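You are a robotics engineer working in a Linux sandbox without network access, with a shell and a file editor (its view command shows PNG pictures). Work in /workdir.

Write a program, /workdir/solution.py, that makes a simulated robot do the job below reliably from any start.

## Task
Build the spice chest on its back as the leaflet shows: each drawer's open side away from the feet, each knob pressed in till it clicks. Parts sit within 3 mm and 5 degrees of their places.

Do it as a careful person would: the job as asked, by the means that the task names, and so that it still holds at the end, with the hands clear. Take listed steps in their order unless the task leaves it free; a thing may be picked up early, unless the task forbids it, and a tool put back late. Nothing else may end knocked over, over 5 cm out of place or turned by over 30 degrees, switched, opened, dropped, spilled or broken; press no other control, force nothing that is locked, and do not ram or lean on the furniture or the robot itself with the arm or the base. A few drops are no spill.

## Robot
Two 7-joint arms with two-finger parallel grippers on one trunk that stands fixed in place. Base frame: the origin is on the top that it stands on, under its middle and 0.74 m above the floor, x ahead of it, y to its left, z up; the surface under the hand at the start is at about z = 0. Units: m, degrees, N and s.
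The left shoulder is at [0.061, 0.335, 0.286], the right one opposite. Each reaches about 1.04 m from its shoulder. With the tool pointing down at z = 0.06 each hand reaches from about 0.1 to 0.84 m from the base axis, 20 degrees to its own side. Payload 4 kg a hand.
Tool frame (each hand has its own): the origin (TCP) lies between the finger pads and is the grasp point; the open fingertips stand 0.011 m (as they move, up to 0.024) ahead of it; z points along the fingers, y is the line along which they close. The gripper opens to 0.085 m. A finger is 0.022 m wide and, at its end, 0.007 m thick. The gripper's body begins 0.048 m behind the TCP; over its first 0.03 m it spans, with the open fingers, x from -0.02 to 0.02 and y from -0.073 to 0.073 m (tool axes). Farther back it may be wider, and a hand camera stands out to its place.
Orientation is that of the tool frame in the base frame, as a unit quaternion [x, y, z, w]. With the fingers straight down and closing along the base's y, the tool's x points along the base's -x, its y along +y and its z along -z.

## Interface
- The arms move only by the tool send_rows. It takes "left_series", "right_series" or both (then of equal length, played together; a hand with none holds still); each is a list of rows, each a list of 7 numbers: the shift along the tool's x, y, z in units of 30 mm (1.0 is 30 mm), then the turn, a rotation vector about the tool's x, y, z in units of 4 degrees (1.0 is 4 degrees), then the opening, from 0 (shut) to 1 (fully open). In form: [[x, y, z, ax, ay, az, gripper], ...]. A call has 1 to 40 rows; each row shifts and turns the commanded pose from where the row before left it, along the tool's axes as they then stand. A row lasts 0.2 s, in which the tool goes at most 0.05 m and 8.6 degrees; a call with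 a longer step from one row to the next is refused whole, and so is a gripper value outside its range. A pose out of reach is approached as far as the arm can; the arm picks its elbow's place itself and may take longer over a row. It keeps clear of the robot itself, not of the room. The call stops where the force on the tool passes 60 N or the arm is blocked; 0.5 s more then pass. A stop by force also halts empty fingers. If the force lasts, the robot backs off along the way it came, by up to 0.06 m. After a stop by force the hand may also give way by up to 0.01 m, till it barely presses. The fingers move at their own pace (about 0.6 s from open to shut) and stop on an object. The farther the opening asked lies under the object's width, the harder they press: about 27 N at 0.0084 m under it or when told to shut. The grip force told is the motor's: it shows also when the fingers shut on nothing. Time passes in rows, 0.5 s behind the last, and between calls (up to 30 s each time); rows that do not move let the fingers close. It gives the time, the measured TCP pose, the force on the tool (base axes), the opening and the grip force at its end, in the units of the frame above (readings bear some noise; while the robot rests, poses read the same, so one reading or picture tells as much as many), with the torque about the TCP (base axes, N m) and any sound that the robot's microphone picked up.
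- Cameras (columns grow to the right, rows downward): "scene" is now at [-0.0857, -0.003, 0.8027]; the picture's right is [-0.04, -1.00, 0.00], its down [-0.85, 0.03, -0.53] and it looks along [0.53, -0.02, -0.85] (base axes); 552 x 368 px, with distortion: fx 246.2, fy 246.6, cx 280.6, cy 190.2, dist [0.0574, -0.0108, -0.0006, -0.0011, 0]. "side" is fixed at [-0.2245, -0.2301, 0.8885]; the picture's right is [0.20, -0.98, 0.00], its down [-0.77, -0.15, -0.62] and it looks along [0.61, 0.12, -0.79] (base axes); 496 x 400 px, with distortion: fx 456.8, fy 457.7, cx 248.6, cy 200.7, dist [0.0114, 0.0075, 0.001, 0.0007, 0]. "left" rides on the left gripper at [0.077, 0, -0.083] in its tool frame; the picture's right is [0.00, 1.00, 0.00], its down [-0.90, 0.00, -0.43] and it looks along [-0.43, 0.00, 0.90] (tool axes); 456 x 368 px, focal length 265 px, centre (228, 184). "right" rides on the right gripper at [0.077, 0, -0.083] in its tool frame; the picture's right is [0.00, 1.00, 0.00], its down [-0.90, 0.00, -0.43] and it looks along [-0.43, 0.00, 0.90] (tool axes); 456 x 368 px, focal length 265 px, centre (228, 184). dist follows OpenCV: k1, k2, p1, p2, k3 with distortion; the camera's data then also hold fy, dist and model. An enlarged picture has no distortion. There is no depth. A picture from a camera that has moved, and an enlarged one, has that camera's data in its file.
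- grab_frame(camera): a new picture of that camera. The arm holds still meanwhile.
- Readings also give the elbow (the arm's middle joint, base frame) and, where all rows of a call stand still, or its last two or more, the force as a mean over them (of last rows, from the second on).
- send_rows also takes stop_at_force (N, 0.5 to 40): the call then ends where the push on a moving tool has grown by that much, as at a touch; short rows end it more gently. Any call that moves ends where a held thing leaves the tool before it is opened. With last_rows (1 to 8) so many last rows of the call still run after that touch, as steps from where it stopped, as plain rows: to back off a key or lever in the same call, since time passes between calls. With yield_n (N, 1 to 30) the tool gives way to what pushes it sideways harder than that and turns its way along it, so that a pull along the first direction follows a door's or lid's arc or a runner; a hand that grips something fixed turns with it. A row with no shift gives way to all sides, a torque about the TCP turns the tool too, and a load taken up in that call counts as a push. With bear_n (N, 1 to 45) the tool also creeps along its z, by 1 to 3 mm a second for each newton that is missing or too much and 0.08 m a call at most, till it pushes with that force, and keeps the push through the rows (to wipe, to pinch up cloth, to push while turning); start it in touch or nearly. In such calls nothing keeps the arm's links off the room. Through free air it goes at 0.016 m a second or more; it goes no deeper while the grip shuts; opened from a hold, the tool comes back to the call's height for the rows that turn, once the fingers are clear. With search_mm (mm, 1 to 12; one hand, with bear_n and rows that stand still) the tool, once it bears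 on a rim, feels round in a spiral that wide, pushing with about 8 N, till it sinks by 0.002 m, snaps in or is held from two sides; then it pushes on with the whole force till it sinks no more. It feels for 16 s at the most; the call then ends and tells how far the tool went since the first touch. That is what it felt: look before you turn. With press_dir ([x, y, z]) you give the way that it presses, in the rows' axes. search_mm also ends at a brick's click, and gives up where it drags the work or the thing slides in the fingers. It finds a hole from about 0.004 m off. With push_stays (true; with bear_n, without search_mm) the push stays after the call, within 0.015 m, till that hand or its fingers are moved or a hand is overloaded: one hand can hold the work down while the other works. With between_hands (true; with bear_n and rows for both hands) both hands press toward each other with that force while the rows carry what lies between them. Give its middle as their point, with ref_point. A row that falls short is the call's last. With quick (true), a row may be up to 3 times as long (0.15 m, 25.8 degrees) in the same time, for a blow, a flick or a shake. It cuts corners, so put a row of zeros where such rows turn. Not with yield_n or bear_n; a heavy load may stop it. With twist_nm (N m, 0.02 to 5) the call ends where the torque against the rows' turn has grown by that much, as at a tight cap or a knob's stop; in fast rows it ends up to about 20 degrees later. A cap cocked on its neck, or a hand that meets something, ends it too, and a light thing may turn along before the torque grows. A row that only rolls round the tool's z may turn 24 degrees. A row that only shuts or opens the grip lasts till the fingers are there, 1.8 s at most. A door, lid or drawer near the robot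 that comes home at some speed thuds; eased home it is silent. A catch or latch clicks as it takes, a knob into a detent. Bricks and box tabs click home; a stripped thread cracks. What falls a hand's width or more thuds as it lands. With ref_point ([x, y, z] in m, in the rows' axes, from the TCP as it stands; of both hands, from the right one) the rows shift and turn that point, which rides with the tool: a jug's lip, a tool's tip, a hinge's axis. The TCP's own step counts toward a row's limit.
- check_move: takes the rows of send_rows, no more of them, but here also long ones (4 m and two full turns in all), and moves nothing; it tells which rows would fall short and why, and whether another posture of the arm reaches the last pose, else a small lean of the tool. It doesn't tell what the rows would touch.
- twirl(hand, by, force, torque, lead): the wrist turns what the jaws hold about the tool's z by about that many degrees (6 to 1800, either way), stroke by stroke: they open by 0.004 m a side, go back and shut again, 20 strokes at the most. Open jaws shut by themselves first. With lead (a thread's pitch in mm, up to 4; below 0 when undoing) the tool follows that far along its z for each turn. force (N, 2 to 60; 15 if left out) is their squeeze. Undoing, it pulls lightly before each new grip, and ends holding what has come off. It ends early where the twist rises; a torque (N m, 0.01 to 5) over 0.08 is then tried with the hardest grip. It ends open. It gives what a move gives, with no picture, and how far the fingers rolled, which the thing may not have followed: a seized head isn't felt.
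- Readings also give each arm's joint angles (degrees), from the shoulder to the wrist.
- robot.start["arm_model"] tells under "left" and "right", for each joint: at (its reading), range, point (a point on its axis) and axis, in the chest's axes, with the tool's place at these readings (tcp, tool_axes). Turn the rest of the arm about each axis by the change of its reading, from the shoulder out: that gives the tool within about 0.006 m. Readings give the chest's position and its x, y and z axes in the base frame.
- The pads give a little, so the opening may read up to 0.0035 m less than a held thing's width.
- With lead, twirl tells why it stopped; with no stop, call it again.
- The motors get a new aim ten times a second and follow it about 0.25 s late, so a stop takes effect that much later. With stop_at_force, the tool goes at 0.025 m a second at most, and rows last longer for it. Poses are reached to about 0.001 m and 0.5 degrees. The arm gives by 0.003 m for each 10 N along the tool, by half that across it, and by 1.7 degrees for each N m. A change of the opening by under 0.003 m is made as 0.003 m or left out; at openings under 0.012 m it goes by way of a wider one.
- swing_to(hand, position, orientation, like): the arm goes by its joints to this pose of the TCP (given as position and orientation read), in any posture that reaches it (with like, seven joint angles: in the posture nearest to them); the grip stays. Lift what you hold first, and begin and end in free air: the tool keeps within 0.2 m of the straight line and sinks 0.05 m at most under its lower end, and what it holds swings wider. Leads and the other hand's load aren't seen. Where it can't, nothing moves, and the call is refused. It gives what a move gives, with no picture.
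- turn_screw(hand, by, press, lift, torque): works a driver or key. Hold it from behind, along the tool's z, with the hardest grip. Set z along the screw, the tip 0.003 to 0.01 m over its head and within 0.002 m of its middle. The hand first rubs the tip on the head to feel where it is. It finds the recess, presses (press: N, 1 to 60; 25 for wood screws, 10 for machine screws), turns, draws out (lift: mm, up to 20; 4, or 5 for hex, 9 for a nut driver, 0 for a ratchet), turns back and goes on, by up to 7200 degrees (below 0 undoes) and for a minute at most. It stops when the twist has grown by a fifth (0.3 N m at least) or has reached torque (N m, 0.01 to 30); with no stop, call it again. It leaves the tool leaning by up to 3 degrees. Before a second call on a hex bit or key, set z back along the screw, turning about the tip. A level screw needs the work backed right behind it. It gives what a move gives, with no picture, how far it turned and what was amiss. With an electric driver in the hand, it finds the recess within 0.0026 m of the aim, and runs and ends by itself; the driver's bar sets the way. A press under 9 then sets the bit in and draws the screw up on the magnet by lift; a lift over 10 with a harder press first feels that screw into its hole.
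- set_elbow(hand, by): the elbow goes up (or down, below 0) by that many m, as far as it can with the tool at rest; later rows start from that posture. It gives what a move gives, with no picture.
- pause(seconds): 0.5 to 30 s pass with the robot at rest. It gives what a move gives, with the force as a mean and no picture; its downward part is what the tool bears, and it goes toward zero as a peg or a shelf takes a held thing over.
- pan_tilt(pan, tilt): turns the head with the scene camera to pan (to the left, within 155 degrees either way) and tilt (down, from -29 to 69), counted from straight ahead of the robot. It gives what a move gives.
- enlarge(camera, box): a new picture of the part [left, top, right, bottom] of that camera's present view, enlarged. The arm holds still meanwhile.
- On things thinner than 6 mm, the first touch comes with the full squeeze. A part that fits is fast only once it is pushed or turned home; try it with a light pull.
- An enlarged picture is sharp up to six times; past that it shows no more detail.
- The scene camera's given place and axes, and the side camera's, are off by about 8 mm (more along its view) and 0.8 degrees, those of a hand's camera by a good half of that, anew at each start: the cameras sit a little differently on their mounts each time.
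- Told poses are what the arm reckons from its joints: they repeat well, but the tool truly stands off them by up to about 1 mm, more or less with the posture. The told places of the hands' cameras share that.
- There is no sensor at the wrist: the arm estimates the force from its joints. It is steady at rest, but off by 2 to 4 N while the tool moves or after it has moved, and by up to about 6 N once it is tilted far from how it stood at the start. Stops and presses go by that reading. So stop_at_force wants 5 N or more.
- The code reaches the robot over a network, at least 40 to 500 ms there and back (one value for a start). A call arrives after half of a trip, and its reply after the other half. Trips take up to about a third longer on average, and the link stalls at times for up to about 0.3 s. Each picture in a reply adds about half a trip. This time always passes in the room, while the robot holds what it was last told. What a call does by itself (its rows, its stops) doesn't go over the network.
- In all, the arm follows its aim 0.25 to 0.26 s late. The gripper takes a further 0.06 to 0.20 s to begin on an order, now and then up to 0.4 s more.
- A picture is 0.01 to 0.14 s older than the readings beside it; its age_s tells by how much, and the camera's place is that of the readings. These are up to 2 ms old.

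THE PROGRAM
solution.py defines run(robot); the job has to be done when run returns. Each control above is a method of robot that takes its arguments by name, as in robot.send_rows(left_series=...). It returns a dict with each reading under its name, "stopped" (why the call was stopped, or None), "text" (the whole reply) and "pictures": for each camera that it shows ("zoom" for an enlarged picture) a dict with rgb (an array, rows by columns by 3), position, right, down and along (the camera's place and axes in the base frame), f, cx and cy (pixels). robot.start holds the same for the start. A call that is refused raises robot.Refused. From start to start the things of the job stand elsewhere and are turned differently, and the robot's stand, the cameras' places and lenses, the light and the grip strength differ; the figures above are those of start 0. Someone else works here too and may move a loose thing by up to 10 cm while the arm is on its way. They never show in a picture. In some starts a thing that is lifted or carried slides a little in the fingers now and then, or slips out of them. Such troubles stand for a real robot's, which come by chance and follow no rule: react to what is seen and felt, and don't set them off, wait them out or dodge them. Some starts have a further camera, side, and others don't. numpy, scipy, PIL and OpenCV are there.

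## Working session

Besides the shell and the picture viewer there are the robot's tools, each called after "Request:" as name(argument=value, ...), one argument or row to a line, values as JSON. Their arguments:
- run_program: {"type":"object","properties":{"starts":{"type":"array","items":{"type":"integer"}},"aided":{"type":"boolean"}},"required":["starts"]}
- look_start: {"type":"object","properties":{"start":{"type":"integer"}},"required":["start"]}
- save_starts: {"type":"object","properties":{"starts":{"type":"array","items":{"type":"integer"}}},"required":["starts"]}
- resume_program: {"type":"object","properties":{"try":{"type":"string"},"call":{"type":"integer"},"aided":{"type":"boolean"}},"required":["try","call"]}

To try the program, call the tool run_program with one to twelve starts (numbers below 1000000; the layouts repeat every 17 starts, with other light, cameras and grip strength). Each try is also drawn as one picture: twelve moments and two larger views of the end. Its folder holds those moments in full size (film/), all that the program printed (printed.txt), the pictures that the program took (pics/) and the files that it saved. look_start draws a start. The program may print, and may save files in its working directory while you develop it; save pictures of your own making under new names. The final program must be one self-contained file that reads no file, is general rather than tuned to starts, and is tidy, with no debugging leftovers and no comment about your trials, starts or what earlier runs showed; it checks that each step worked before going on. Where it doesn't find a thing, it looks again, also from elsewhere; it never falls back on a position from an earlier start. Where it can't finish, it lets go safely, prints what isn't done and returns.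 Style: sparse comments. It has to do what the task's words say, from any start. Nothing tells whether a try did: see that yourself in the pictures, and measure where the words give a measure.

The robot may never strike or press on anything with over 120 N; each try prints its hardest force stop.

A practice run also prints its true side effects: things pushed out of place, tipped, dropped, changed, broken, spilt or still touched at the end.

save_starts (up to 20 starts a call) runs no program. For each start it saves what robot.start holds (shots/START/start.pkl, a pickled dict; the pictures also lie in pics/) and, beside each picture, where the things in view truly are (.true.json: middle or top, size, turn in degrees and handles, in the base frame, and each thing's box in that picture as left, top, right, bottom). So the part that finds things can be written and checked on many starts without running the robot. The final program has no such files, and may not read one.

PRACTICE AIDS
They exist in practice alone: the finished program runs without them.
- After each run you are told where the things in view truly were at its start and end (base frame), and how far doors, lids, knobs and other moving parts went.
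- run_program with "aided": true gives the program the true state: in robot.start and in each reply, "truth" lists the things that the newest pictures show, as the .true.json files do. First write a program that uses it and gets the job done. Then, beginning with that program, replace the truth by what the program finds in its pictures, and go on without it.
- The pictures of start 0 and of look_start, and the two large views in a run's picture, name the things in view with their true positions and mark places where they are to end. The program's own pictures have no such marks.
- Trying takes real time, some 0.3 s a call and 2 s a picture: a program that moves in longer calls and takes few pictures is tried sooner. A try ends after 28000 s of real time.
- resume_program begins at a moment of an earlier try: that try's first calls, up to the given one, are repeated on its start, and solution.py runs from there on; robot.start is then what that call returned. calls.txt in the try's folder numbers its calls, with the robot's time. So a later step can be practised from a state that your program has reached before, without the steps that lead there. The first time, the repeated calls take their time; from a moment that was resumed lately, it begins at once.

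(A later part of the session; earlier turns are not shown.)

```bash
cd /workdir; cat src/d_vision.py src/e_rig.py
```

```text
# ---------------------------------------------------------------- pictures

ON_TABLE = (0.01, 0.01, 0.0002, 0.001, 0.001, 0.2)
UNCALIBRATED = (0.01, 0.01, 0.008, 0.015, 0.015, 0.1)
LYING = (0.0003, 0.01, 0.01, 0.3, 0.06, 0.001)
FIXED = (1e-6,) * 6
AREA = (-0.2, -0.62, 1.02, 0.78)


class Camera:
    def __init__(self, name, picture):
        self.name, self.f = name, picture['f']
        self.centre, self.size = np.array([picture['cx'], picture['cy']]), np.array(picture['rgb'].shape[1::-1])
        self.told, self.mount = None, np.eye(4)
        self.doubt = np.repeat((0.008, 0.014) if name == 'scene' else (0.005, 0.008), 3)
        self.tint = np.zeros(2)

    def learn_tint(self, views, boxes=()):
        """The bare top's colour, as the commonest pale tint in front of the robot."""
        grid = np.stack(np.meshgrid(np.arange(0.05, 0.48, 0.006), np.arange(-0.3, 0.4, 0.006), 0), -1).reshape(-1, 3)
        tints = np.vstack([view.sample(np.dstack(view.chroma()[:2]), view.project(grid)[None])[0][view.sees(grid, boxes)]
                           for view in views])
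        self.tint = np.zeros(2)
        for radius in (0.3, 0.1, 0.06, 0.04, 0.04):
            self.tint = np.median(tints[norm(tints - self.tint, axis=1) < radius], axis=0)

    def frame(self, points, zoom):
        """The part of the picture to enlarge so as to show the points."""
        if points is None:
            return [0, 0, *self.size.tolist()]
        X = apply(inv(self.told @ self.mount), points)
        pixels = np.clip(X[:, :2] / np.maximum(X[:, 2:], 0.01) * self.f + self.centre, 0, self.size)
        size = self.size * np.clip(((np.ptp(pixels, axis=0) + 12) / self.size).max(), 1 / zoom, 1)
        corner = np.clip((pixels.min(0) + pixels.max(0) - size) / 2, 0, self.size - size)
        return np.r_[corner, corner + size].round().astype(int).tolist()


class View:
    """A picture with its camera's pose, and for each pixel the depth at which the robot stands in the way."""

    def __init__(self, picture, camera, spheres, opening=None):
        self.camera, self.rgb = camera, picture['rgb']
        axes = np.array([picture['right'], picture['down'], picture['along']], float).T
        self.told = rigid(Rotation.from_matrix(axes).as_matrix(), picture['position'])
        camera.told = self.told
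        self.f, self.centre = picture['f'], np.array([picture['cx'], picture['cy']]) - 0.5
        self.size = np.array(self.rgb.shape[1::-1])
        self.image = cv2.GaussianBlur(self.rgb.astype(np.float32), (0, 0), 0.7)
        self.tool = self.told @ inv(CAMERA)
        self.fingers = [] if opening is None else [box.moved(self.tool) for box in finger_boxes(opening)]
        rays, centres = unit(self.rays(4)), apply(inv(self.T), spheres[:, :3])
        along = rays @ centres.T
        met = (along > 0) & ((centres ** 2).sum(1) - along ** 2 < (1.1 * spheres[:, 3]) ** 2)
        self.clear = self.spread(np.where(met, along * rays[..., 2:], 9).min(2, initial=9))

    @property
    def T(self):
        return self.told @ self.camera.mount

    def rays(self, step):
        """The rays through a coarse grid of pixels, in the camera's frame."""
        grid = np.dstack(np.meshgrid(*[np.arange((step - 1) / 2, n, step) for n in self.size]))
        return np.dstack([(grid - self.centre) / self.f, np.ones(grid.shape[:2])])

    def spread(self, coarse):
        return cv2.resize(coarse.astype(np.float32), self.size.tolist(), interpolation=cv2.INTER_NEAREST)

    def project(self, X):
        X = apply(inv(self.T), X)
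        return X[..., :2] / np.maximum(X[..., 2:], 0.005) * self.f + self.centre

    def onto(self, pixels, z):
        """Where the pixels' rays meet the level z."""
        rays = np.c_[(np.array(pixels, float) - self.centre) / self.f, np.ones(len(pixels))] @ self.T[:3, :3].T
        return self.T[:3, 3] + rays * ((z - self.T[2, 3]) / np.minimum(rays[:, 2:], -0.02))

    def sample(self, image, pixels, outside=0.0):
        pixels = np.clip(pixels, -9, 9999).astype(np.float32)
        return cv2.remap(image, pixels[..., 0], pixels[..., 1], cv2.INTER_LINEAR, borderValue=outside)

    def sees(self, X, boxes=()):
        pixels = self.project(X)
        seen = ((pixels > 3) & (pixels < self.size - 4)).all(1)
        seen &= self.sample(self.clear, pixels[None])[0] > apply(inv(self.T), X)[:, 2]
        for box in list(boxes) + self.fingers:
            seen &= ~box.hides(self.T[:3, 3], X)
        return seen

    def mask(self, boxes=(), grow=0.003):
        mask = (self.clear > 8).astype(np.uint8)
        for box in list(boxes) + self.fingers:
            corners = box.corners(grow)
            if apply(inv(self.T), corners)[:, 2].min() > 0.01:
                cv2.fillConvexPoly(mask, cv2.convexHull(self.project(corners).round().astype(np.int32)), 0)
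        return mask

    def chroma(self):
        light = np.log(self.image + 4)
        return light[..., 0] - light[..., 1], light[..., 1] - light[..., 2], light[..., 1]

    def colour(self, name):
        red, yellow, _ = self.chroma()
        red, yellow = red - self.camera.tint[0], yellow - self.camera.tint[1]
        grey = (abs(red) < 0.09) & (abs(yellow) < 0.08)
        if name == 'bare':
            return grey
        if name == 'brown':
            return (red > 0.17) & (red + yellow > 0.3) & (red > 0.75 * yellow)
        if name == 'cream':
            return ((red + yellow > 0.08) & (red > -0.04) & (red < 0.26) & (yellow < 0.36)) | (self.image[..., 1] > 235)
        return ((red < -0.12) & ('green' in name)) | ((red > 0.38) & (red > 0.8 * yellow) & ('red' in name))

    def empty(self):
        """Where the picture shows no wood."""
        return (self.colour('bare') | self.colour('green')) & (self.image[..., 1] < 235)

    def find_edges(self, pixels, normals, reach):
        """Offsets along the normals to the best edge within reach, and that edge's contrast."""
        steps = np.arange(-reach - 1, reach + 1.01, 0.5)
        along = normals[:, ::-1] * (-1, 1)
        probes = pixels[:, None] + steps[:, None] * normals[:, None]
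        profile = sum(self.sample(self.image, np.clip(probes + side * along[:, None], 0, self.size - 1))
                      for side in (-1.5, 0, 1.5)) / 3
        slope = norm(profile[:, 2:] - profile[:, :-2], axis=2)
        peak = (slope[:, 1:-1] >= slope[:, 2:]) & (slope[:, 1:-1] >= slope[:, :-2])
        merit = peak * np.sqrt(slope[:, 1:-1]) * np.exp(-0.8 * (steps[2:-2] / reach) ** 2)
        best, rows = merit.argmax(1), np.arange(len(slope))
        a, b, c = (slope[rows, best + k] for k in range(3))
        return steps[best + 2] + 0.25 * (a - c) / np.minimum(a - 2 * b + c, -1e-6), b * (merit.max(1) > 0)


def outline(shape, T, view, boxes):
    """The shape's visible edge points, their pixels, the edges' normals there, and pixels per metre."""
    points, tangents = shape.edges(apply(inv(T), view.T[:3, 3]))
    pixels = view.project(apply(T, points))
    along = view.project(apply(T, points + 1e-4 * tangents)) - pixels
    scale = view.f / norm(view.T[:3, 3] - apply(T, shape.bounds.T[:3, 3]))
    if len(points):
        usable = view.sees(apply(T, points), boxes) & (norm(along, axis=1) > 0.25e-4 * scale)
        if usable.sum() > 4:
            return points[usable], pixels[usable], unit(along[usable])[:, ::-1] * (-1, 1), scale


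def observe(shape, T, view, boxes, reach):
    """Pairs the shape's visible edge points with edges in the picture."""
    seen = outline(shape, T, view, boxes)
    if seen:
        points, pixels, normals, scale = seen
        offset, contrast = view.find_edges(pixels, normals, np.clip(np.ceil(reach * scale), 2, 40))
        return points, pixels + offset[:, None] * normals, normals, contrast > 3.5


def sharpest(shape, poses, views, boxes, blur, above=-1.0):
    """The pose with most contrast across the shape's edges; the middle one of the poses tells which edges show."""
    T = poses[len(poses) // 2]
    score = -1e-4 * norm(poses[:, :3, 3] - T[:3, 3], axis=1)
    for view in views:
        points, tangents = shape.edges(apply(inv(T), view.T[:3, 3]))
        usable = view.sees(apply(T, points), boxes) & (points[:, 2] > above)
        if usable.sum() > 4:
            X, reach = points[usable], max(1.2, blur * view.f / norm(view.T[:3, 3] - T[:3, 3]))
            for some in np.array_split(np.arange(len(poses)), len(poses) // 500 + 1):
                pixels, ahead = (view.project(apply_each(poses[some], Y)) for Y in (X, X + 1e-4 * tangents[usable]))
                across = unit(ahead - pixels)[..., ::-1] * (-reach, reach)
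                left, right = (view.sample(view.image, np.clip(pixels + side, 0, view.size - 1)) for side in (across, -across))
                score[some] += np.sqrt(np.minimum(norm(left - right, axis=2), 50)).sum(1)
    return poses[score.argmax()]


def slide(shape, T, views, boxes=(), span=0.012, turn=4.0):
    """The best of the poses that are shifted over the top by up to span, and turned by up to so many degrees."""
    steps, base = np.linspace(-span, span, 2 * int(np.clip(span / 0.0015, 4, 8)) + 1), levelled(T, T[2, 3])
    shifts = np.array([shift(x, y) for x in steps for y in steps])
    turns = np.array([spin('z', yaw) for yaw in np.linspace(-turn, turn, 5)])
    poses = base @ (shifts[:, None] @ turns).reshape(-1, 4, 4) @ inv(base) @ T
    return sharpest(shape, poses, views, boxes, 0.8 * (steps[1] - steps[0]))


def adjust(T, prior, pairs, doubt, cameras=(), rounds=3, noise=0.4):
    """Robust least squares on paired edges, for the pose and for the mounts of the given cameras."""
    weights = 1 / np.concatenate([doubt] + [camera.doubt for camera in cameras]) ** 2
    for _ in range(rounds):
        errors, rows = [], []
        for view, (points, targets, normals, found) in pairs:
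            points, targets, normals = points[found], targets[found], normals[found]
            relative = inv(view.T) @ T
            X = apply(relative, points)
            errors.append(((X[:, :2] / X[:, 2:] * view.f + view.centre - targets) * normals).sum(1))
            g = view.f / X[:, 2:] * np.c_[normals, -(normals * X[:, :2]).sum(1) / X[:, 2]]
            local = g @ relative[:3, :3]
            rows.append(np.hstack([local, np.cross(points, local)] + [
                np.c_[g, np.cross(X, g)] * -float(camera is view.camera) for camera in cameras]))
        spread = np.concatenate([np.full(len(e), max(noise, 2 * np.median(abs(e)))) for e in errors])
        error, J = np.concatenate(errors), np.vstack(rows)
        weight = 1 / (1 + (error / spread) ** 2) ** 2 / (2 * spread) ** 2
        offset = np.concatenate([untwist(inv(prior) @ T)] + [untwist(camera.mount) for camera in cameras])
        step = -np.linalg.solve(J.T @ (J * weight[:, None]) + np.diag(weights),
                                J.T @ (weight * error) + weights * offset).reshape(-1, 6)
        T = T @ twist(step[0])
        for camera, change in zip(cameras, step[1:]):
            camera.mount = camera.mount @ twist(change)
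    return T, errors


def fit(shape, T, views, boxes=(), reach=0.004, doubt=ON_TABLE, slack=0.0005):
    """Moves the shape till its edges lie on the pictures'; returns the pose and the share of edge that does."""
    prior = T
    for factor in (1, 1, 0.7, 0.45, 0.3, 0.2, 0.1):
        seen = [(view, observe(shape, T, view, boxes, max(reach * factor, 1.5 * slack))) for view in views]
        seen = [(view, found) for view, found in seen if found]
        pairs = [(view, found) for view, found in seen if found[3].sum() > 3]
        if not pairs:
            return T, 0.0
        T, errors = adjust(T, prior, pairs, doubt)
    near = [abs(e) < max(0.8, slack * view.f / norm(view.T[:3, 3] - T[:3, 3])) for e, (view, _) in zip(errors, pairs)]
    return T, np.concatenate(near).sum() / max(sum(len(found[0]) for _, found in seen), 25)


def levelled(T, z=0.0):
    return flat(*T[:2, 3], heading(T[:3, 0]), z)


class Plan:
    """A grid over the top on which the views vote for what stands where."""

    def __init__(self, area=AREA, cell=0.003):
        self.cell, self.corner = cell, np.array(area[:2])
        self.xy = np.stack(np.meshgrid(np.arange(area[0], area[2], cell), np.arange(area[1], area[3], cell)), -1)

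    def votes(self, views, colour, heights, boxes=(), grow=0.003):
        """1 where all views show the colour at all the heights, down to -1; 0 where nothing is seen."""
        yes, seen = 0, 0
        for view in views:
            mask = view.mask(boxes, grow)
            signs = (np.where(view.colour(colour), 1, -1) * mask.astype(int)).astype(np.float32)
            layers = np.array([view.sample(signs, view.project(np.dstack([self.xy, np.full(self.xy.shape[:2], z)])))
                               for z in heights])
            against, weight = (layers < -0.5).any(0), (abs(layers) > 0.5).mean(0)
            seen = seen + np.where(against, 1, weight)
            yes = yes + weight * ~against
        agreed = np.clip((yes / np.maximum(seen, 1e-6) - 0.6) / 0.3, -1, 1)
        return (agreed * np.minimum(seen, 1)).astype(np.float32)

    def matches(self, votes, a, b, least, ring=0.009, turn=3.0):
        """Rectangles of half sizes a and b that are filled and stand free: (score, pose), best first."""
        n = int(np.hypot(a + ring, b + ring) / self.cell) + 1
        rows, columns = np.nonzero(votes > 0.3)
        if not len(rows):
            return []
        window = np.s_[max(rows.min() - n, 0):rows.max() + n, max(columns.min() - n, 0):columns.max() + n]
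        votes, xy = votes[window], self.xy[window]
        u, v = np.meshgrid(*[np.arange(-n, n + 1) * self.cell] * 2)
        best, yaws = np.full(votes.shape, -9.0), np.zeros(votes.shape)
        for yaw in np.arange(0, 180, turn):
            c, s = np.cos(np.radians(yaw)), np.sin(np.radians(yaw))
            out = np.maximum(abs(c * u + s * v) - a, abs(c * v - s * u) - b)
            inner = np.clip(0.5 - out / self.cell, 0, 1)
            outer = np.clip(0.5 - (out - ring) / self.cell, 0, 1) - inner
            kernel = (inner / inner.sum() - outer / outer.sum()) / 2
            score = cv2.filter2D(votes, -1, kernel.astype(np.float32), borderType=cv2.BORDER_CONSTANT)
            yaws[score > best] = yaw
            best = np.maximum(best, score)
        found = []
        while best.max() > least and len(found) < 12:
            peak = np.unravel_index(best.argmax(), best.shape)
            found.append((float(best[peak]), flat(*xy[peak], yaws[peak])))
            best[Box(found[-1][1], (a, b, 1)).distance(np.dstack([xy, 0 * best])) < 0.01] = -9
        return found


# ---------------------------------------------------------------- moving and looking

SWIVELS = np.radians((0, 35, -35))
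SIGHT = np.array([-np.sin(np.radians(17.6)), 0, np.cos(np.radians(17.6))])
TALLEST = 0.094
ANYTHING = Box.between((-0.5, -0.9, 0), (1.2, 0.9, TALLEST))


def viewpoints(target, distances, leans, yaws=range(0, 360, 30)):
    """Tool poses whose camera sees the target along yaw, the sight line leaning from plumb by lean."""
    return [shift(*target) @ facing(yaw, lean - 17.6) @ shift(*-(CAMERA[:3, 3] + SIGHT * distance))
            for distance in distances for lean in leans for yaw in yaws]


def effort(q0, q1):
    return norm((q1 - q0) * (1, 1, 1, 1, 1, 1, 0.5))


def strain(q):
    """How awkward a posture is: a swivelled elbow, a straight or much turned wrist, a stretched arm."""
    return abs(q[2]) + max(abs(q[4]) - 0.8, 0) + 4 * max(0.55 - q[5], 0) + 2 * max(0.5 - q[3], 0) + max(abs(q[0]) - 2, 0)


class Rig:
    """The robot among the things that it knows of."""

    def __init__(self, robot):
        self.robot = robot
        self.arms = [Arm(name, robot.start) for name in ('left', 'right')]
        self.cameras = {name: Camera(name, robot.start['pictures'][name]) for name in ('left', 'right', 'scene')}
        self.things, self.lost, self.doubted = [], [], []
        self.unknown = [Box.between((0.1, -0.8, 0), (1.2, 0.9, 0.28))]
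        self.busy = self.arms[0]
        self.heard = ''

    def call(self, control, **arguments):
        try:
            reply = getattr(self.robot, control)(**arguments)
        except self.robot.Refused as refusal:
            raise NoWay(f'the robot refused: {refusal}') from None
        self.heard += str(reply.get('heard', ''))
        for arm in self.arms:
            arm.read(reply)
        for arm in self.arms:
            if arm.held:
                arm.held.T = arm.T @ arm.hold
                told = arm.name + '_series' in arguments and 'left the tool' in (reply['stopped'] or '')
                if told or arm.opening < 0.004:
                    thing, arm.held, arm.aim = arm.held, None, arm.T
                    self.forget(thing)
                    raise Trouble(f'a {thing.shape.name} slipped out of the {arm.name} hand')
        return reply

    def forget(self, thing):
        self.things.remove(thing)
        self.lost.append(thing)

    def other(self, arm):
        return self.arms[arm is self.arms[0]]

    def boxes(self, *left_out):
        left_out += tuple(arm.held for arm in self.arms)
        return [box for thing in self.things if thing not in left_out for box in thing.boxes()]

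    def follow(self, arm, poses, rest=0, **options):
        """Sends the tool through the poses, and returns the reply."""
        poses = list(poses)
        poses += (poses[-1:] or [arm.aim]) * rest
        while poses:
            rows, poses = [], line(arm.aim, poses[0], 0.045, 8.3) + poses[1:]
            for T in poses[:40]:
                step = untwist(inv(arm.aim) @ T)
                rows.append(np.r_[step[:3] / 0.03, np.degrees(step[3:]) / 4, arm.grip / FULL_OPENING].tolist())
                arm.aim = T
            reply = self.call('send_rows', **{arm.name + '_series': rows}, **options)
            distance, angle = gap(arm.aim, arm.T)
            astray = reply['stopped'] or distance > 0.0015 or angle > 0.8
            arm.aim = arm.T if astray else blend(arm.aim, arm.T, 0.35)
            poses = [] if reply['stopped'] else poses[40:]
        return reply

    def move(self, arm, T):
        """A straight move through free air."""
        for _ in range(3):
            reply = self.follow(arm, line(arm.aim, T, 0.02), rest=1)
            distance, angle = gap(arm.T, T)
            if reply['stopped']:
                raise Trouble(f'the {arm.name} arm was stopped: {reply["stopped"]}')
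            if distance < 0.002 and angle < 1:
                return
        if distance > 0.003 or angle > 1.5:
            raise NoWay(f'the {arm.name} arm fell short')

    def lift(self, arm, by):
        """Takes the hand straight up or, where the arm cannot do that, back along its fingers."""
        try:
            self.move(arm, raised(arm.aim, by))
        except NoWay:
            self.move(arm, arm.T @ shift(z=-HOVER))

    def centre(self, arm, T, point):
        """Moves to T, and on by the arm's least steps till this point of the tool is as near its place as can be."""
        self.move(arm, T)
        for _ in range(5):
            turn = np.degrees(Rotation.from_matrix(T[:3, :3] @ arm.T[:3, :3].T).as_rotvec())
            miss = (apply(T, point) - apply(arm.T, point)) * (1, 1, 0)
            turn, miss = np.sign(turn) * (abs(turn) > 0.38) * 0.5, np.sign(miss) * (abs(miss) > 0.00062) * 0.001
            if not turn.any() and not miss.any():
                break
            turned = twist(np.r_[0, 0, 0, np.radians(turn)])[:3, :3] @ arm.aim[:3, :3]
            self.follow(arm, [rigid(turned, arm.aim[:3, 3] + miss * (not turn.any()))], rest=1)
        self.log('near', _, (apply(T, point) - apply(arm.T, point)) * 1000, untwist(inv(T) @ arm.T)[3:] * 57)

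    def sink(self, arm, z, force, step=0.004):
        """Lowers the tool to the height z, or till it touches."""
        return self.feel(arm, raised(arm.aim, z - arm.aim[2, 3]), force, step)

    def feel(self, arm, T, force=8.0, step=0.004):
        """A slow straight move that ends at a touch; returns the reply."""
        return self.follow(arm, line(arm.aim, T, step), stop_at_force=force)

    def open(self, arm, opening):
        arm.grip = float(np.clip(opening, 0, FULL_OPENING))
        return self.follow(arm, [], rest=2)

    def room(self, arm, Q, opening, left_out=(), load=None, parked=True, margin=0.0):
        """The other arm counts as parked, if so asked, unless it holds something."""
        other = self.other(arm)
        boxes = self.boxes(*left_out) + self.unknown + (other.held.boxes() if other.held else [])
        boxes += [EASEL_BERTH.moved(thing.T) for thing in self.things if thing.shape is EASEL]
        spheres = other.spheres(other.parking if parked and not other.held else other.q)
        return arm.room(Q, opening, boxes, spheres, load, margin)

    def postures(self, arm, options, opening, left_out=(), load=None):
        """For each option, a list of poses: joint angles that pass through them with room, or None."""
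        options = np.array(options)
        found = [None] * len(options)
        for swivel in SWIVELS:
            wanted = np.array([i for i, Q in enumerate(found) if Q is None])
            if len(wanted):
                Q, usable = arm.solve(options[wanted].reshape(-1, 4, 4), swivel)
                Q = Q.reshape(len(wanted), -1, 7)
                usable = usable.reshape(len(wanted), -1).all(1) & (abs(np.diff(Q, axis=1)) < 0.9).all((1, 2))
                if usable.any():
                    room = self.room(arm, Q[usable].reshape(-1, 7), opening, left_out, load)
                    usable[usable] = room.reshape(usable.sum(), -1).min(1) > 0
                for i, path in zip(wanted[usable], Q[usable]):
                    found[i] = path
        return found

    def exits(self, arm, q, room):
        """Straight, free ways up from the posture q, each as its postures and their heights; the plumb one first."""
        T = arm.forward(q[None])[0][0]
        least, exits = min(room(q[None])[0], 0) - 0.001, []
        for way in [(0, 0, 1), -T[:3, 2]] + [apply(spin('z', yaw), (0.4, 0, 1)) for yaw in range(0, 360, 60)]:
            shifts = np.arange(0, 0.5, 0.0125)[:, None] * unit(np.array(way, float))
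            Q, free = arm.solve([shift(*each) @ T for each in shifts], seed=q)
            count = max(np.argmin(np.r_[free & arm.allows(Q, q) & (room(Q) > least), False]), 1)
            exits.append((Q[:count], T[2, 3] + shifts[:count, 2]))
            if exits[-1][1][-1] > 0.45:
                break
        return exits

    def route(self, arm, q, opening):
        """The lowest way to the posture q: up, across by the joints, and down; as postures."""
        room = lambda Q, margin=0.0: self.room(arm, Q, opening, load=arm.load(), parked=False, margin=margin)
        ends = [self.exits(arm, each, room) for each in (arm.q, q)]
        least = min(room(np.array([arm.q, q])).min(), 0) - 0.001
        lower, upper = sorted(exits[0][1][0] for exits in ends)
        heights = np.r_[lower, np.arange(lower + 0.03, upper, 0.04), np.arange(upper, max(upper, 0.45) + 0.06, 0.025)]
        tries = list(itertools.product((0.025, 0.008), np.outer((0, 0.25, 0.5), (0, -1, 0, 0.3, 0, 0.7, 0)), heights))
        bows = np.random.default_rng(0).normal(size=(60, 7)) * (0.6, 0.3, 0, 0.4, 0.2, 0.3, 0.4)
        for margin, bow, height in tries + list(itertools.product([0.015], bows, (0.2, 0.3, 0.42))):
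            best = [max(exits, key=lambda each: min(each[1][-1], height)) for exits in ends]
            up, down = (Q[:np.searchsorted(levels, height - 1e-6) + 1] for Q, levels in best)
            share = np.linspace(0, 1, int((abs(down[-1] - up[-1]) + 2 * abs(bow)).max() / 0.03) + 2)[:, None]
            across = up[-1] * (1 - share) + down[-1] * share + np.sin(np.pi * share) * bow
            if arm.allows(across, arm.q).all() and arm.lowest(across) > TALLEST + 0.012:
                if room(across, margin).min() > least:
                    return np.vstack([up[1:], across]), down[::-1]
        return None, None

    def sweep(self, arm, Q):
        """Takes the tool along these postures, a stretch at a time; whether it kept to them."""
        poses = list(arm.forward(Q)[0])
        rows, last = [], arm.aim
        for T, following in zip(poses, poses[1:] + [None]):
            if following is None or max(np.divide(gap(last, following), (0.03, 7))) > 1:
                rows += line(last, T, 0.04, 8)
                last = T
        for stretch in np.array_split(np.array(rows), len(rows) // 16 + 1):
            reply = self.follow(arm, stretch, rest=1)
            self.log('swept', arm, gap(arm.T, stretch[-1]), Q[-1], reply['text'], reply['stopped'])
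            if reply['stopped'] and 'near the robot' not in reply['stopped']:
                raise Trouble(f'the {arm.name} arm was stopped: {reply["stopped"]}')
            if reply['stopped'] or gap(arm.T, stretch[-1])[0] > 0.008:
                return False
        return True

    def travel(self, arm, q, opening=None, alone=False):
        """Goes round all known things to the posture q; the other arm makes way first, unless it holds something."""
        if not alone and not self.other(arm).held:
            self.park(self.other(arm))
            self.busy = arm
        if opening is not None:
            arm.grip = opening
        origin, opening = arm.q, arm.opening if opening is None else opening
        for _ in range(3):
            across, down = self.route(arm, q, opening)
            self.log('route', arm, across is not None, q)
            if across is None:
                self.back_out(arm)
            elif self.sweep(arm, across):
                if abs(arm.q - down[0]).max() > np.radians(18):
                    self.straighten(arm, down[0])
                if len(down) == 1 or self.sweep(arm, down):
                    arm.origin = origin
                    return
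        raise NoWay(f'the {arm.name} arm finds no way')

    def rise(self, arm, by):
        """Takes the hand up along the freest straight way."""
        height, room = arm.T[2, 3] + by, lambda Q: self.room(arm, Q, arm.opening, load=arm.load(), parked=False)
        Q, levels = max(self.exits(arm, arm.q, room), key=lambda each: min(each[1][-1], height))
        if by > 0:
            self.sweep(arm, Q[:np.searchsorted(levels, height) + 1])

    def back_out(self, arm):
        """Takes an arm that is hemmed in up, or back toward where it came from."""
        if arm.T[2, 3] < 0.2:
            return self.lift(arm, 0.06)
        across, _ = self.route(arm, arm.origin, arm.opening)
        if across is not None:
            self.sweep(arm, across)

    def straighten(self, arm, q):
        """Brings the elbow and the wrist back to the planned posture."""
        T = arm.forward(q[None])[0][0]
        room = self.room(arm, np.linspace(arm.q, q, 9), arm.opening, load=arm.load(), parked=False)
        if room.min() > min(room[0], room[-1], 0) - 0.004:
            with contextlib.suppress(NoWay):
                self.call('swing_to', hand=arm.name, position=T[:3, 3].tolist(), like=np.degrees(q).tolist(),
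                          orientation=Rotation.from_matrix(T[:3, :3]).as_quat().tolist())
                arm.aim = arm.T

    def park(self, arm):
        if gap(arm.T, arm.forward(arm.parking[None])[0][0])[0] > 0.02:
            self.travel(arm, arm.parking, alone=True)

    def look(self, name, around=None, zoom=5.0):
        """A picture from a camera, enlarged round the given points if there are any."""
        arm = next((arm for arm in self.arms if arm.name == name), None)
        spheres = np.vstack([MAST[:12] * (1, 1, 1, 0.48)] + [each.spheres(each.q, each is not arm) for each in self.arms])
        camera = self.cameras[name]
        if around is None and arm:
            picture = self.robot.grab_frame(camera=name)['pictures'][name]
        else:
            camera.told = arm.T @ CAMERA if arm else camera.told
            picture = self.robot.enlarge(camera=name, box=camera.frame(around, zoom))['pictures']['zoom']
        return View(picture, camera, spheres, arm and arm.opening)

    def vantages(self, poses, arms, opening):
        """The ways to bring a hand to one of the poses: the pose's index, the arm and its posture."""
        return [(i, arm, Q[0]) for arm in (arms or self.arms) if len(poses) and not arm.held
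                for i, Q in enumerate(self.postures(arm, [[T] for T in poses], opening)) if Q is not None]

    def crossing(self, arm, q):
        """A cost for reaching close past the other arm's column."""
        hand = arm.forward(q[None])[0][0, :2, 3]
        return 80 * max(0.2 - norm(np.linspace(arm.base[:2], hand, 20) - self.other(arm).base[:2], axis=1).min(), 0)

    def toil(self, arm, q):
        return effort(arm.q, q) + 2 * strain(q) + self.crossing(arm, q) / 2 + (arm is not self.busy)

    def visit(self, poses, arms=None, opening=FULL_OPENING, penalties=None):
        """Brings a hand to the handiest of the poses; returns its arm, or None if all are out of reach."""
        penalties = np.zeros(len(poses)) if penalties is None else penalties
        choices = sorted(self.vantages(poses, arms, opening), key=lambda way: self.toil(*way[1:]) + penalties[way[0]])
        for _, arm, q in choices[:3]:
            with contextlib.suppress(NoWay):
                self.travel(arm, q, opening)
                return arm
```

```bash
cd /workdir; cat src/f_find.py src/f_search.py
```

```text
# ---------------------------------------------------------------- telling the parts

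def lock_on(T, view, span):
    """The carcass in one picture of a camera whose place is known only roughly."""
    best = (T, 0.0)
    for rise in (0, 0.006, -0.006, 0.012, -0.012, 0.018, -0.018):
        guess = shift(*unit(view.T[:3, 3] - T[:3, 3]) * rise) @ T
        best = max(best, fit(CARCASS, slide(CARCASS, guess, [view], span=span), [view], reach=0.004, doubt=UNCALIBRATED),
                   key=lambda found: found[1])
        if best[1] > 0.9:
            break
    return best


def find_carcass(view, plan):
    matches = plan.matches(plan.votes([view], 'red', (0.01, 0.08)), 0.095, 0.095, 0.5, ring=0.016)
    fits = [lock_on(T @ spin('z', yaw), view, 0.012) for _, T in matches[:2] for yaw in (0, 90, 180, 270)]
    return max(fits, key=lambda found: found[1], default=(None, 0.0))


def calibrate(T, views, doubt=ON_TABLE):
    """Finds how a camera sits on its mount from its pictures of the carcass; returns the carcass's pose, or None."""
    locks = [(view, *lock_on(T, view, 0.024)) for view in views]
    pairs = [(view, observe(CARCASS, own, view, (), 0.001)) for view, own, share in locks if share > 0.75]
    if len(pairs) >= min(3, len(views)):
        T, errors = adjust(T, T, pairs, doubt, [views[0].camera], rounds=15, noise=1.5)
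        if all(np.median(abs(error)) < 0.012 * view.f for error, (view, _) in zip(errors, pairs)):
            return levelled(T)
    views[0].camera.mount = np.eye(4)


def find_easel(view):
    """Searches for the pose at which the leaflet's ten drawings stand out from the paper beside them."""
    drawings = list(itertools.product((0.128, 0.218), (-0.15, -0.05, 0.05, 0.15))) + [(0.046, -0.1), (0.046, 0.1)]
    probes = apply(LEAN, [(x, y + aside, 0) for aside in (0, -0.05, 0.05) for x, y in drawings])
    red, yellow, _ = view.chroma()
    warmth = cv2.GaussianBlur(red + yellow, (0, 0), 0.008 * view.f)
    spots = np.stack(np.meshgrid(np.arange(0.1, 0.9, 0.012), np.arange(-0.6, 0.7, 0.012), 0), -1).reshape(-1, 3)
    best = (0.0, None)
    for yaw in range(-120, 121, 3):
        pixels = view.project(spots[:, None] + apply(spin('z', yaw), probes))
        on, left, right = view.sample(warmth, pixels).reshape(len(spots), 3, -1).swapaxes(0, 1)
        scores = np.clip((on - np.maximum(left, right)) / 0.2, -1, 1).mean(1)
        if scores.max() > best[0]:
            best = (scores.max(), flat(*spots[scores.argmax(), :2], yaw))
    if best[0] > 0.4:
        return fit(EASEL, best[1], [view], reach=0.008, doubt=(0.006, 0.006, 0.003, 0.005, 0.005, 0.02))[0]


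def settle(shape, T, views, boxes, span=0.008):
    return fit(shape, slide(shape, T, views, boxes, span), views, boxes, reach=0.003, slack=0.0008)


def apart(things, least):
    """The things, best first, without those that lie on a better one."""
    kept = []
    for thing in things:
        if all(other.shape.bounds.moved(other.T).distance(thing.middle) > least for other in kept):
            kept.append(thing)
    return kept


def find_holes(view, boxes, plan):
    """Dark spots in cream faces at the height of a standing drawer: rows of x, y and how dark."""
    pixels = view.project(np.dstack([plan.xy, np.full(plan.xy.shape[:2], DEPTH)]))
    light = cv2.GaussianBlur(view.sample(view.chroma()[2], pixels), (0, 0), 0.0015 / plan.cell)
    cream = view.sample((view.colour('cream') * view.mask(boxes)).astype(np.float32), pixels)
    n = round(0.011 / plan.cell)
    ring = cv2.circle(np.zeros((2 * n + 1, 2 * n + 1), np.uint8), (n, n), n, 1)
    dark = (cv2.erode(light, ring) - light) * (cv2.erode(cream, ring) > 0.5)
    spots = (dark > 0.2) & (dark == cv2.dilate(dark, np.ones_like(ring)))
    return np.c_[plan.xy[spots], dark[spots]]


def shows_top(shape, T, views, boxes):
    """Whether the views show a drawer's light, cream front at this pose, or a board's lit rim between darker sides."""
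    line = np.linspace(-1, 1, 12)[:, None] * (shape.half[0] - 0.005, 0, 0) + (0, 0, DEPTH)
    X, signs = line if shape in BOARDS else shape.front, []
    for view in views:
        seen, light = view.sees(apply(T, X), boxes), view.chroma()[2]
        probe = lambda image, y=0.0: view.sample(image, view.project(apply(T, X + (0, y, 0)))[None])[0][seen]
        if shape in BOARDS:
            signs += list(probe(light) - np.minimum(probe(light, -0.0065), probe(light, 0.0065)) > 0.35)
        else:
            signs += list(probe((view.colour('cream') & (light > np.percentile(light, 90) - 0.55)).astype(np.float32)))
    return sum(signs) > (0.4 if shape in BOARDS else 0.75) * max(len(signs), 10)


def find_seated(shape, T, views, boxes):
    """Whether the views show the board or drawer down in this place."""
    found, share = fit(shape, T, views, boxes, 0.002, (0.001, 0.001, 0.002, 0.003, 0.02, 0.01), slack=0.0007)
    LOG('home', share, untwist(inv(T) @ found) * (1000, 1000, 1000, 57, 57, 57))  #dev
    x, y, z = apply(inv(T), found[:3, 3])
    in_place = share > 0.55 and np.hypot(x, y) < 0.0025 and -0.005 < z < 0.0025 and gap(T, found)[1] < 2
    return in_place and shows_top(shape, T, views, boxes)


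def find_drawers(views, boxes, plan):
    """Tries each kind of drawer round each hole, the plainest views first."""
    holes = [(view, x, y) for view in views for x, y, _ in find_holes(view, boxes, plan)]
    holes.sort(key=lambda hole: -hole[0].f * hole[0].T[2, 3] / norm(hole[0].T[:3, 3] - (*hole[1:], DEPTH)) ** 2)
    found = []
    for view, x, y in holes[:60]:
        if all(share < 0.85 or shape.bounds.moved(T).distance((x, y, 0.04)) > 0 for shape, T, share in found):
            for shape in DRAWERS:
                poses = np.array([flat(x, y, yaw) @ shift(-shape.holes[0]) for yaw in range(0, 360, 3)])
                T = sharpest(shape, poses, [view], boxes, 0.003, above=DEPTH - 0.002)
                T, share = settle(shape, T, [view], boxes, 0.005)
                if share > 0.7 and view.sees(apply(T, shape.points), boxes).mean() > 0.6:
                    found += [(shape, T, share)] * bool(shows_top(shape, T, [view], boxes))
    found.sort(key=lambda each: -each[2] - 0.1 * (each[0] is LONG_DRAWER))
    return apart([Thing(shape, T) for shape, T, _ in found], 0.01)


def find_green(shape, views, boxes, plan):
    votes = plan.votes(views, 'green or red' if shape is RACK else 'green', (2 * shape.half[2] - 0.001,), boxes)
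    votes = cv2.morphologyEx(votes, cv2.MORPH_CLOSE, np.ones((4, 4)))
    for _, T in plan.matches(votes, *shape.half[:2], 0.3)[:1]:
        T, share = settle(shape, T, views, boxes, 0.012)
        return Thing(shape, T), share
    return None, 0.0


def find_boards(rack, views, boxes):
    """Two of the rack's three slots hold a shelf, and the other one holds the dividers."""
    slots = [rack @ shift(0, y, FLOOR) for y in (-0.042, 0, 0.042)]
    shelves = [settle(DOUBLE_SHELF, T, views, boxes) for T in slots]
    order = np.argsort([share for _, share in shelves])
    found = [(DOUBLE_SHELF, *shelves[i]) for i in order[1:]]
    boxes = boxes + [DOUBLE_SHELF.bounds.moved(T) for _, T, _ in found]
    pairs = [[(shape, *settle(shape, slots[order[0]] @ shift(x), views, boxes))
              for shape, x in ((WIDE_DIVIDER, -aside), (NARROW_DIVIDER, aside))] for aside in (-0.045, 0.045)]
    found += max(pairs, key=lambda pair: pair[0][2] + pair[1][2])
    return [Thing(shape, T) for shape, T, _ in found], min(share for _, _, share in found)


def face_steps(thing, side, view, boxes, places, heights):
    """The steps in brightness at upright lines on one long face, or None if the view does not show it."""
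    eye = apply(inv(thing.T), view.T[:3, 3]) - (0, side * thing.shape.half[1], np.mean(heights))
    if side * unit(eye)[1] < 0.15 or abs(eye[0]) > 1.2 * abs(eye[1]) + 0.02:
        return None
    light, steps = view.chroma()[2], []
    for place in places:
        x, z = np.meshgrid(place + np.linspace(-0.003, 0.003, 13), np.linspace(*heights, 12))
        X = apply(thing.T, np.dstack([x, np.full(x.shape, side * thing.shape.half[1]), z]))
        rows = view.sees(X.reshape(-1, 3), boxes).reshape(x.shape).all(1)
        if rows.sum() < 5:
            return None
        profile = view.sample(light, view.project(X[rows]))
        steps.append(abs(np.median(profile[:, 5:] - profile[:, :-5], axis=0)).max())
    return steps


def grooved(shelf, side, view, boxes, heights=(0.05, 0.075)):
    steps = face_steps(shelf, side, view, boxes, (-0.0045, 0.0045), heights)
    return steps and sum(steps) / 2


def hollow(drawer, side, view, boxes):
    a = drawer.shape.half[0] - 0.0065
    steps = face_steps(drawer, side, view, boxes, (-a, a), (0.025, 0.062))
    return steps and sum(steps) / 2


def find_knobs(views, boxes):
    found = []
    for view in views:
        count, labels, stats, centres = cv2.connectedComponentsWithStats(view.colour('brown') * view.mask(boxes))
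        for label, spot in zip(range(1, count), view.onto(centres[1:], 0.01)):
            scale = view.f / apply(inv(view.T), spot)[2]
            if 2.2e-4 < stats[label, 4] / scale ** 2 < 7.5e-4 and (AREA[:2] < spot[:2]).all() and (spot[:2] < AREA[2:]).all():
                blob = (labels == label).astype(np.uint8)
                depth = cv2.distanceTransform(blob, cv2.DIST_L2, 5)
                head = np.argwhere(depth > 0.85 * depth.max()).mean(0)[::-1]
                pixels = np.argwhere(blob)[:, ::-1]
                far = norm(pixels - head, axis=1)
                head, tip = view.onto([head], 0.0104)[0], view.onto([pixels[far > 0.85 * far.max()].mean(0)], 0.005)[0]
                T, share = fit(KNOB, lying(*head[:2], heading(tip - head)), [view], boxes, 0.003, LYING)
                if share > 0.66:
                    found.append((share + min(scale, 3000) / 1e4, Thing(KNOB, T)))
    return apart([knob for _, knob in sorted(found, key=lambda each: -each[0])], 0.003)


# ---------------------------------------------------------------- searching for a part that may lie in any way

FREE = (0.004, 0.004, 0.004, 0.08, 0.08, 0.08)
BEARINGS = 16
CHANCE = np.random.default_rng(0)


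class Clues:
    """What a view shows beside the known things: patches of a part's colour, and edges by their bearing."""

    def __init__(self, view, colour, things):
        self.view, ends = view, apply(view.T, view.rays(2))
        depth, faces, twin = (np.full(ends.shape[:2], value) for value in (9.0, 0.0, 0.0))
        solids = [(box, thing.shape.colour) for thing in things for box in thing.boxes()]
        for n, (box, own) in enumerate(solids):
            share, face = box.cross(view.T[:3, 3], ends)
            nearer = share < depth
            depth[nearer], faces[nearer] = share[nearer], 3 * n + 1 + face[nearer]
            twin[nearer] = own != 'green'
        depth, faces, twin = map(view.spread, (depth, faces, twin))
        grown = lambda image, n: cv2.dilate(image, np.ones((n, n)))
        clear = cv2.erode(view.mask(), np.ones((5, 5))) > 0
        self.depth = grown(depth, 3) * clear
        own = view.colour('cream') if colour == 'pale' else view.colour(colour) | view.colour('red')
        foreign = view.colour('red' if colour == 'pale' else 'cream') & ~own | view.empty()
        self.stray = own & ~foreign & (grown(twin, 7) == 0) & clear
        self.patches = self.stray - 1.5 * foreign
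        self.distances = self.edge_distances(clear & (grown(faces, 5) == -grown(-faces, 5)))

    def edge_distances(self, where):
        """For each bearing and pixel, the distance to the next sharp, straight edge that runs that way."""
        angles = np.arange(BEARINGS) * np.pi / BEARINGS
        normals = np.c_[-np.sin(angles), np.cos(angles)]
        offsets = np.dstack(np.meshgrid(np.arange(-8, 9), np.arange(-8, 9)))
        kernels = [(offsets @ n) * np.exp(-(offsets ** 2).sum(2) / 32 - (offsets @ n) ** 2) for n in normals]
        steps = [norm(cv2.filter2D(self.view.image, -1, kernel / kernel[kernel > 0].sum()), axis=2) for kernel in kernels]
        strongest, distances = np.max(steps, axis=0), []
        for step, normal in zip(steps, normals):
            aside = {n: cv2.warpAffine(step, np.c_[np.eye(2), n * normal], step.shape[::-1]) for n in (-3, -1, 1, 3)}
            edges = where & (step >= np.maximum(aside[1], aside[-1])) & (step > 0.8 * strongest)
            edges &= step - np.minimum(aside[3], aside[-3]) > max(4.0, 4 * np.median(step))
            distances.append(cv2.distanceTransform((~edges).astype(np.uint8), cv2.DIST_L2, 3))
        return np.array(distances)

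    def look_up(self, poses, X):
        """For points of the posed part: pixels, their rows and columns, depths, and whether they are in sight."""
        X = apply_each(poses, X)
        depth = np.maximum(X[..., 2], 0.02)
        pixels = X[..., :2] / depth[..., None] * self.view.f + self.view.centre
        u, v = np.moveaxis(np.clip(pixels + 0.5, 0, self.view.size - 1).astype(int), -1, 0)
        inside = (u > 0) & (v > 0) & (u < self.view.size[0] - 1) & (v < self.view.size[1] - 1)
        return pixels, v, u, depth, inside & (self.depth[v, u] > depth - 0.004)

    def score(self, hull, poses, blur):
        poses = inv(self.view.T) @ poses
        eyes = -np.einsum('nji,nj->ni', poses[:, :3, :3], poses[:, :3, 3])
        turned = lambda points, normals: eyes @ normals.T - (points * normals).sum(1)
        _, v, u, depth, seen = self.look_up(poses, hull.points)
        areas = np.maximum(turned(hull.points, hull.normals), 0) * hull.areas * self.view.f ** 2 / depth ** 3
        score = 0.04 * (areas * seen * self.patches[v, u]).sum(1)
        pixels, v, u, _, seen = self.look_up(poses, hull.middles)
        along = self.look_up(poses, hull.middles + hull.spans)[0] - pixels
        bearing = np.round(np.arctan2(along[..., 1], along[..., 0]) / np.pi * BEARINGS).astype(int) % BEARINGS
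        seen &= np.maximum(*[turned(hull.middles, normals) for normals in hull.flanks]) > 0
        near = 1 / (1 + (self.distances[bearing, v, u] / blur) ** 2)
        return score + (norm(along, axis=2) * seen * (near - 0.3)).sum(1)


class Hull:
    """Points spread over the faces of a shape's boxes and along their edges."""

    def __init__(self, shape):
        faces, edges, axes = [], [], np.eye(3)
        for box, (i, j, k) in itertools.product(shape.boxes, ((0, 1, 2), (1, 2, 0), (2, 0, 1))):
            counts = np.clip(np.ceil(box.half / (0.005 if shape is KNOB else 0.011)), 1, 6).astype(int)
            steps = [((np.arange(n) + 0.5) * 2 / n - 1) * half for n, half in zip(counts, box.half)]
            cell, out = 2 * box.half / counts, axes * box.half
            for side, a, b in itertools.product((-1, 1), steps[j], steps[k]):
                faces.append((box.T[:3, 3] + side * out[i] + a * axes[j] + b * axes[k], side * axes[i], cell[j] * cell[k]))
            for s, t, a in itertools.product((-1, 1), (-1, 1), steps[i]):
                edges.append((box.T[:3, 3] + a * axes[i] + s * out[j] + t * out[k], cell[i] * axes[i], s * axes[j], t * axes[k]))
        self.points, self.normals, self.areas = map(np.array, zip(*faces))
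        self.middles, self.spans, *self.flanks = np.reshape(edges, (-1, 4, 3)).swapaxes(0, 1)


def overlap(shape, poses, boxes):
    """How deep the posed part reaches into the top or the boxes; below 0 if it floats."""
    X = apply_each(poses, shape.skin(0.03))
    depth = -X[..., 2].min(1)
    for box in boxes:
        near = box.distance(poses[:, :3, 3]) < norm(shape.half) * 2
        depth[near] = np.maximum(depth[near], -box.distance(X[near]).min(1, initial=1))
    return depth


def search(shape, views, things, centre, guesses=()):
    """Breeds poses of the part that fit the views ever better; returns the best few."""
    hull, clues, middle = Hull(shape), [Clues(view, shape.colour, things) for view in views], shape.bounds.T
    boxes = [box for thing in things if thing.shape is not RACK for box in thing.boxes()]
    boxes = [box for box in boxes if box.distance(centre) < 0.25]

    def merit(poses, blur):
        total = sum(each.score(hull, poses, blur) for each in clues)
        depth = overlap(shape, poses, boxes)
        return total - len(views) * (4e4 * np.maximum(depth - 0.004, 0) + 4e3 * np.maximum(-depth - 0.025, 0))

    spots = centre * (1, 1, 0) + CHANCE.uniform((-0.17, -0.17, 0), (0.17, 0.17, 0.14), (60000, 3))
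    votes = sum(each.patches[v, u] * seen for each in clues for _, v, u, _, seen in [each.look_up(inv(each.view.T)[None], spots)])[0]
    odds = np.exp(1.5 * votes - norm(spots[:, :2] - centre[:2], axis=1) / 0.1)
    spots = spots[CHANCE.choice(len(spots), 8000, p=odds / odds.sum())]
    angles = CHANCE.uniform(-180, 180, (len(spots), 3))
    for axis, share in ((1, 0.4), (2, 0.8)):
        level = CHANCE.random(len(spots)) < share
        angles[level, axis] = 90 * np.round(angles[level, axis] / 90)
    poses = rigids(Rotation.from_euler('ZXY', angles, degrees=True), spots) @ inv(middle)
    poses = np.array(list(guesses) + list(poses[np.argsort(-merit(poses, 6))[:64]]))
    for count, blur in [(len(poses), 6)] * 6 + [(32, 4)] * 8 + [(16, 2.5)] * 10 + [(6, 1.5)] * 10:
        n = count * 40
        twists = CHANCE.normal(size=(n, 6)) * (CHANCE.random((n, 6)) < 0.35) * blur * 0.001 * np.exp(CHANCE.uniform(-1.5, 1.8, (n, 1)))
        pivots = middle[:3, 3] + CHANCE.integers(-1, 2, (n, 3)) * shape.half
        turns = Rotation.from_rotvec(twists[:, 3:] / shape.half.max() * 1.5)
        changes = rigids(turns, pivots - turns.apply(pivots) + twists[:, :3]).reshape(count, -1, 4, 4)
        changes[:, 0] = np.eye(4)
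        brood = poses[:count, None] @ changes
        scores = merit(brood.reshape(-1, 4, 4), blur).reshape(count, -1)
        poses = brood[np.arange(count), scores.argmax(1)][np.argsort(-scores.max(1))]
    return poses


def walnut(view, pixels):
    """From 0 to 1, how much darker than its surroundings a brown patch of up to so many pixels across is."""
    dark = cv2.morphologyEx(np.log(view.image[..., :2].sum(2) + 8), cv2.MORPH_BLACKHAT, np.ones((pixels, pixels)))
    return np.clip(dark / 0.35, 0, 1) * view.colour('brown')


def search_knobs(views, boxes, centre):
    """Yields a few poses for each knob, whatever it rests on: its head is found first, and then its peg."""
    scales = [view.f / norm(view.T[:3, 3] - centre) for view in views]
    patches = [walnut(view, int(0.04 * scale)) for view, scale in zip(views, scales)]
    heads = [cv2.erode(patch, np.ones((int(0.009 * scale),) * 2)) for patch, scale in zip(patches, scales)]
    show = lambda images, X: np.array([view.sample(image, view.project(X)) for view, image in zip(views, images)])

    def votes(images, X):
        seen = np.array([view.sees(X, boxes) for view in views])
        return (show(images, X[None])[:, 0] * seen).sum(0) / (seen.sum(0) + 1)

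    steps, levels = np.arange(-0.18, 0.18, 0.003), np.arange(0.008, 0.11, 0.003)
    spots = np.stack(np.meshgrid(centre[0] + steps, centre[1] + steps, levels), -1).reshape(len(steps), -1, 3)
    spots = spots.reshape(-1, 3)[np.argsort(-show(heads, spots).sum(0), axis=None)[:30000]]
    scores = votes(heads, spots) * (np.min([box.distance(spots) for box in boxes], axis=0) > 0.005)
    turns = Rotation.random(400, CHANCE)
    for _ in range(8):
        if scores.max() > 0.35:
            near = norm(spots - spots[scores.argmax()], axis=1) < 0.019
            head = spots[near & (scores > 0.8 * scores.max())].mean(0)
            stems = sum(votes(patches, head + turns.apply((0, 0, -depth))) for depth in (0.014, 0.018, 0.022))
            yield rigids(turns[np.argsort(-stems)[:3]], [head] * 3)
            scores[near] = 0


def emptiness(shape, T, views, boxes):
    """The share of the posed part's faces at which the views show no wood, and how many views see it."""
    hull, empty = Hull(shape), []
    X = apply(T, hull.points - 0.003 * hull.normals)
    for view in views:
        empty += list(view.sample(view.empty().astype(np.float32), view.project(X)[None])[0][view.sees(X, boxes)])
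    return np.mean(empty or 0), len(empty) / len(X)


def polish(shape, starts, views, boxes):
    """The best of the free fits from these poses, with its share."""
    doubt = FREE[:5] + (0.001,) if shape is KNOB else FREE
    return max((fit(shape, T, views, boxes, 0.003, doubt, slack=0.001) for T in starts),
               key=lambda each: each[1] - emptiness(shape, each[0], views, boxes)[0])


def holed(shape, T, views, boxes):
    """Above 0 where the views show a drawer's holes at this pose, below 0 where they show a plain face."""
    angle, votes = np.linspace(0, 2 * np.pi, 12, endpoint=False), 0
    for view, x in itertools.product(views, shape.holes):
        ring, disc = (apply(T, np.c_[x + r * np.cos(angle), r * np.sin(angle), np.full(12, DEPTH)]) for r in (0.011, 0.002))
        if unit(view.T[:3, 3] - disc[0]) @ T[:3, 2] > 0.25 and view.sees(ring, boxes).all():
            around, inside = (view.sample(view.chroma()[2], view.project(X)[None]) for X in (ring, disc))
            votes += 2 if np.percentile(around, 20) - np.percentile(inside, 20) > 0.18 else -1
    return votes


def likenesses(shape, T):
    """The poses in which the part's outline is the same."""
    turns = range(0, 360, 180 if shape.half[0] > 0.05 or shape in BOARDS else 90)
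    return [T @ about_middle(spin('y', turn) @ spin('z', flip)) for turn in turns for flip in (0, 180)]


def upward(shape, T, views, boxes):
    """Of the poses that look alike, the one with a drawer's front in its place, and else the most upright one."""
    return max(likenesses(shape, T), key=lambda each: holed(shape, each, views, boxes) + 0.4 * each[2, 2])


def roam(shape, T, views, boxes):
    """Finds an upright thing that was pushed aside."""
    steps = np.arange(-0.11, 0.111, 0.01)
    found = [settle(shape, T, views, boxes, 0.012)]
    for yaw in (0, 8, -8, 16, -16, 24, -24, 32, -32):
        if found[-1][1] < 0.7:
            poses = np.array([shift(x, y) for x in steps for y in steps]) @ T @ spin('z', yaw)
            found.append(settle(shape, sharpest(shape, poses, views, boxes, 0.007), views, boxes, 0.012))
    return max(found, key=lambda each: each[1])
```

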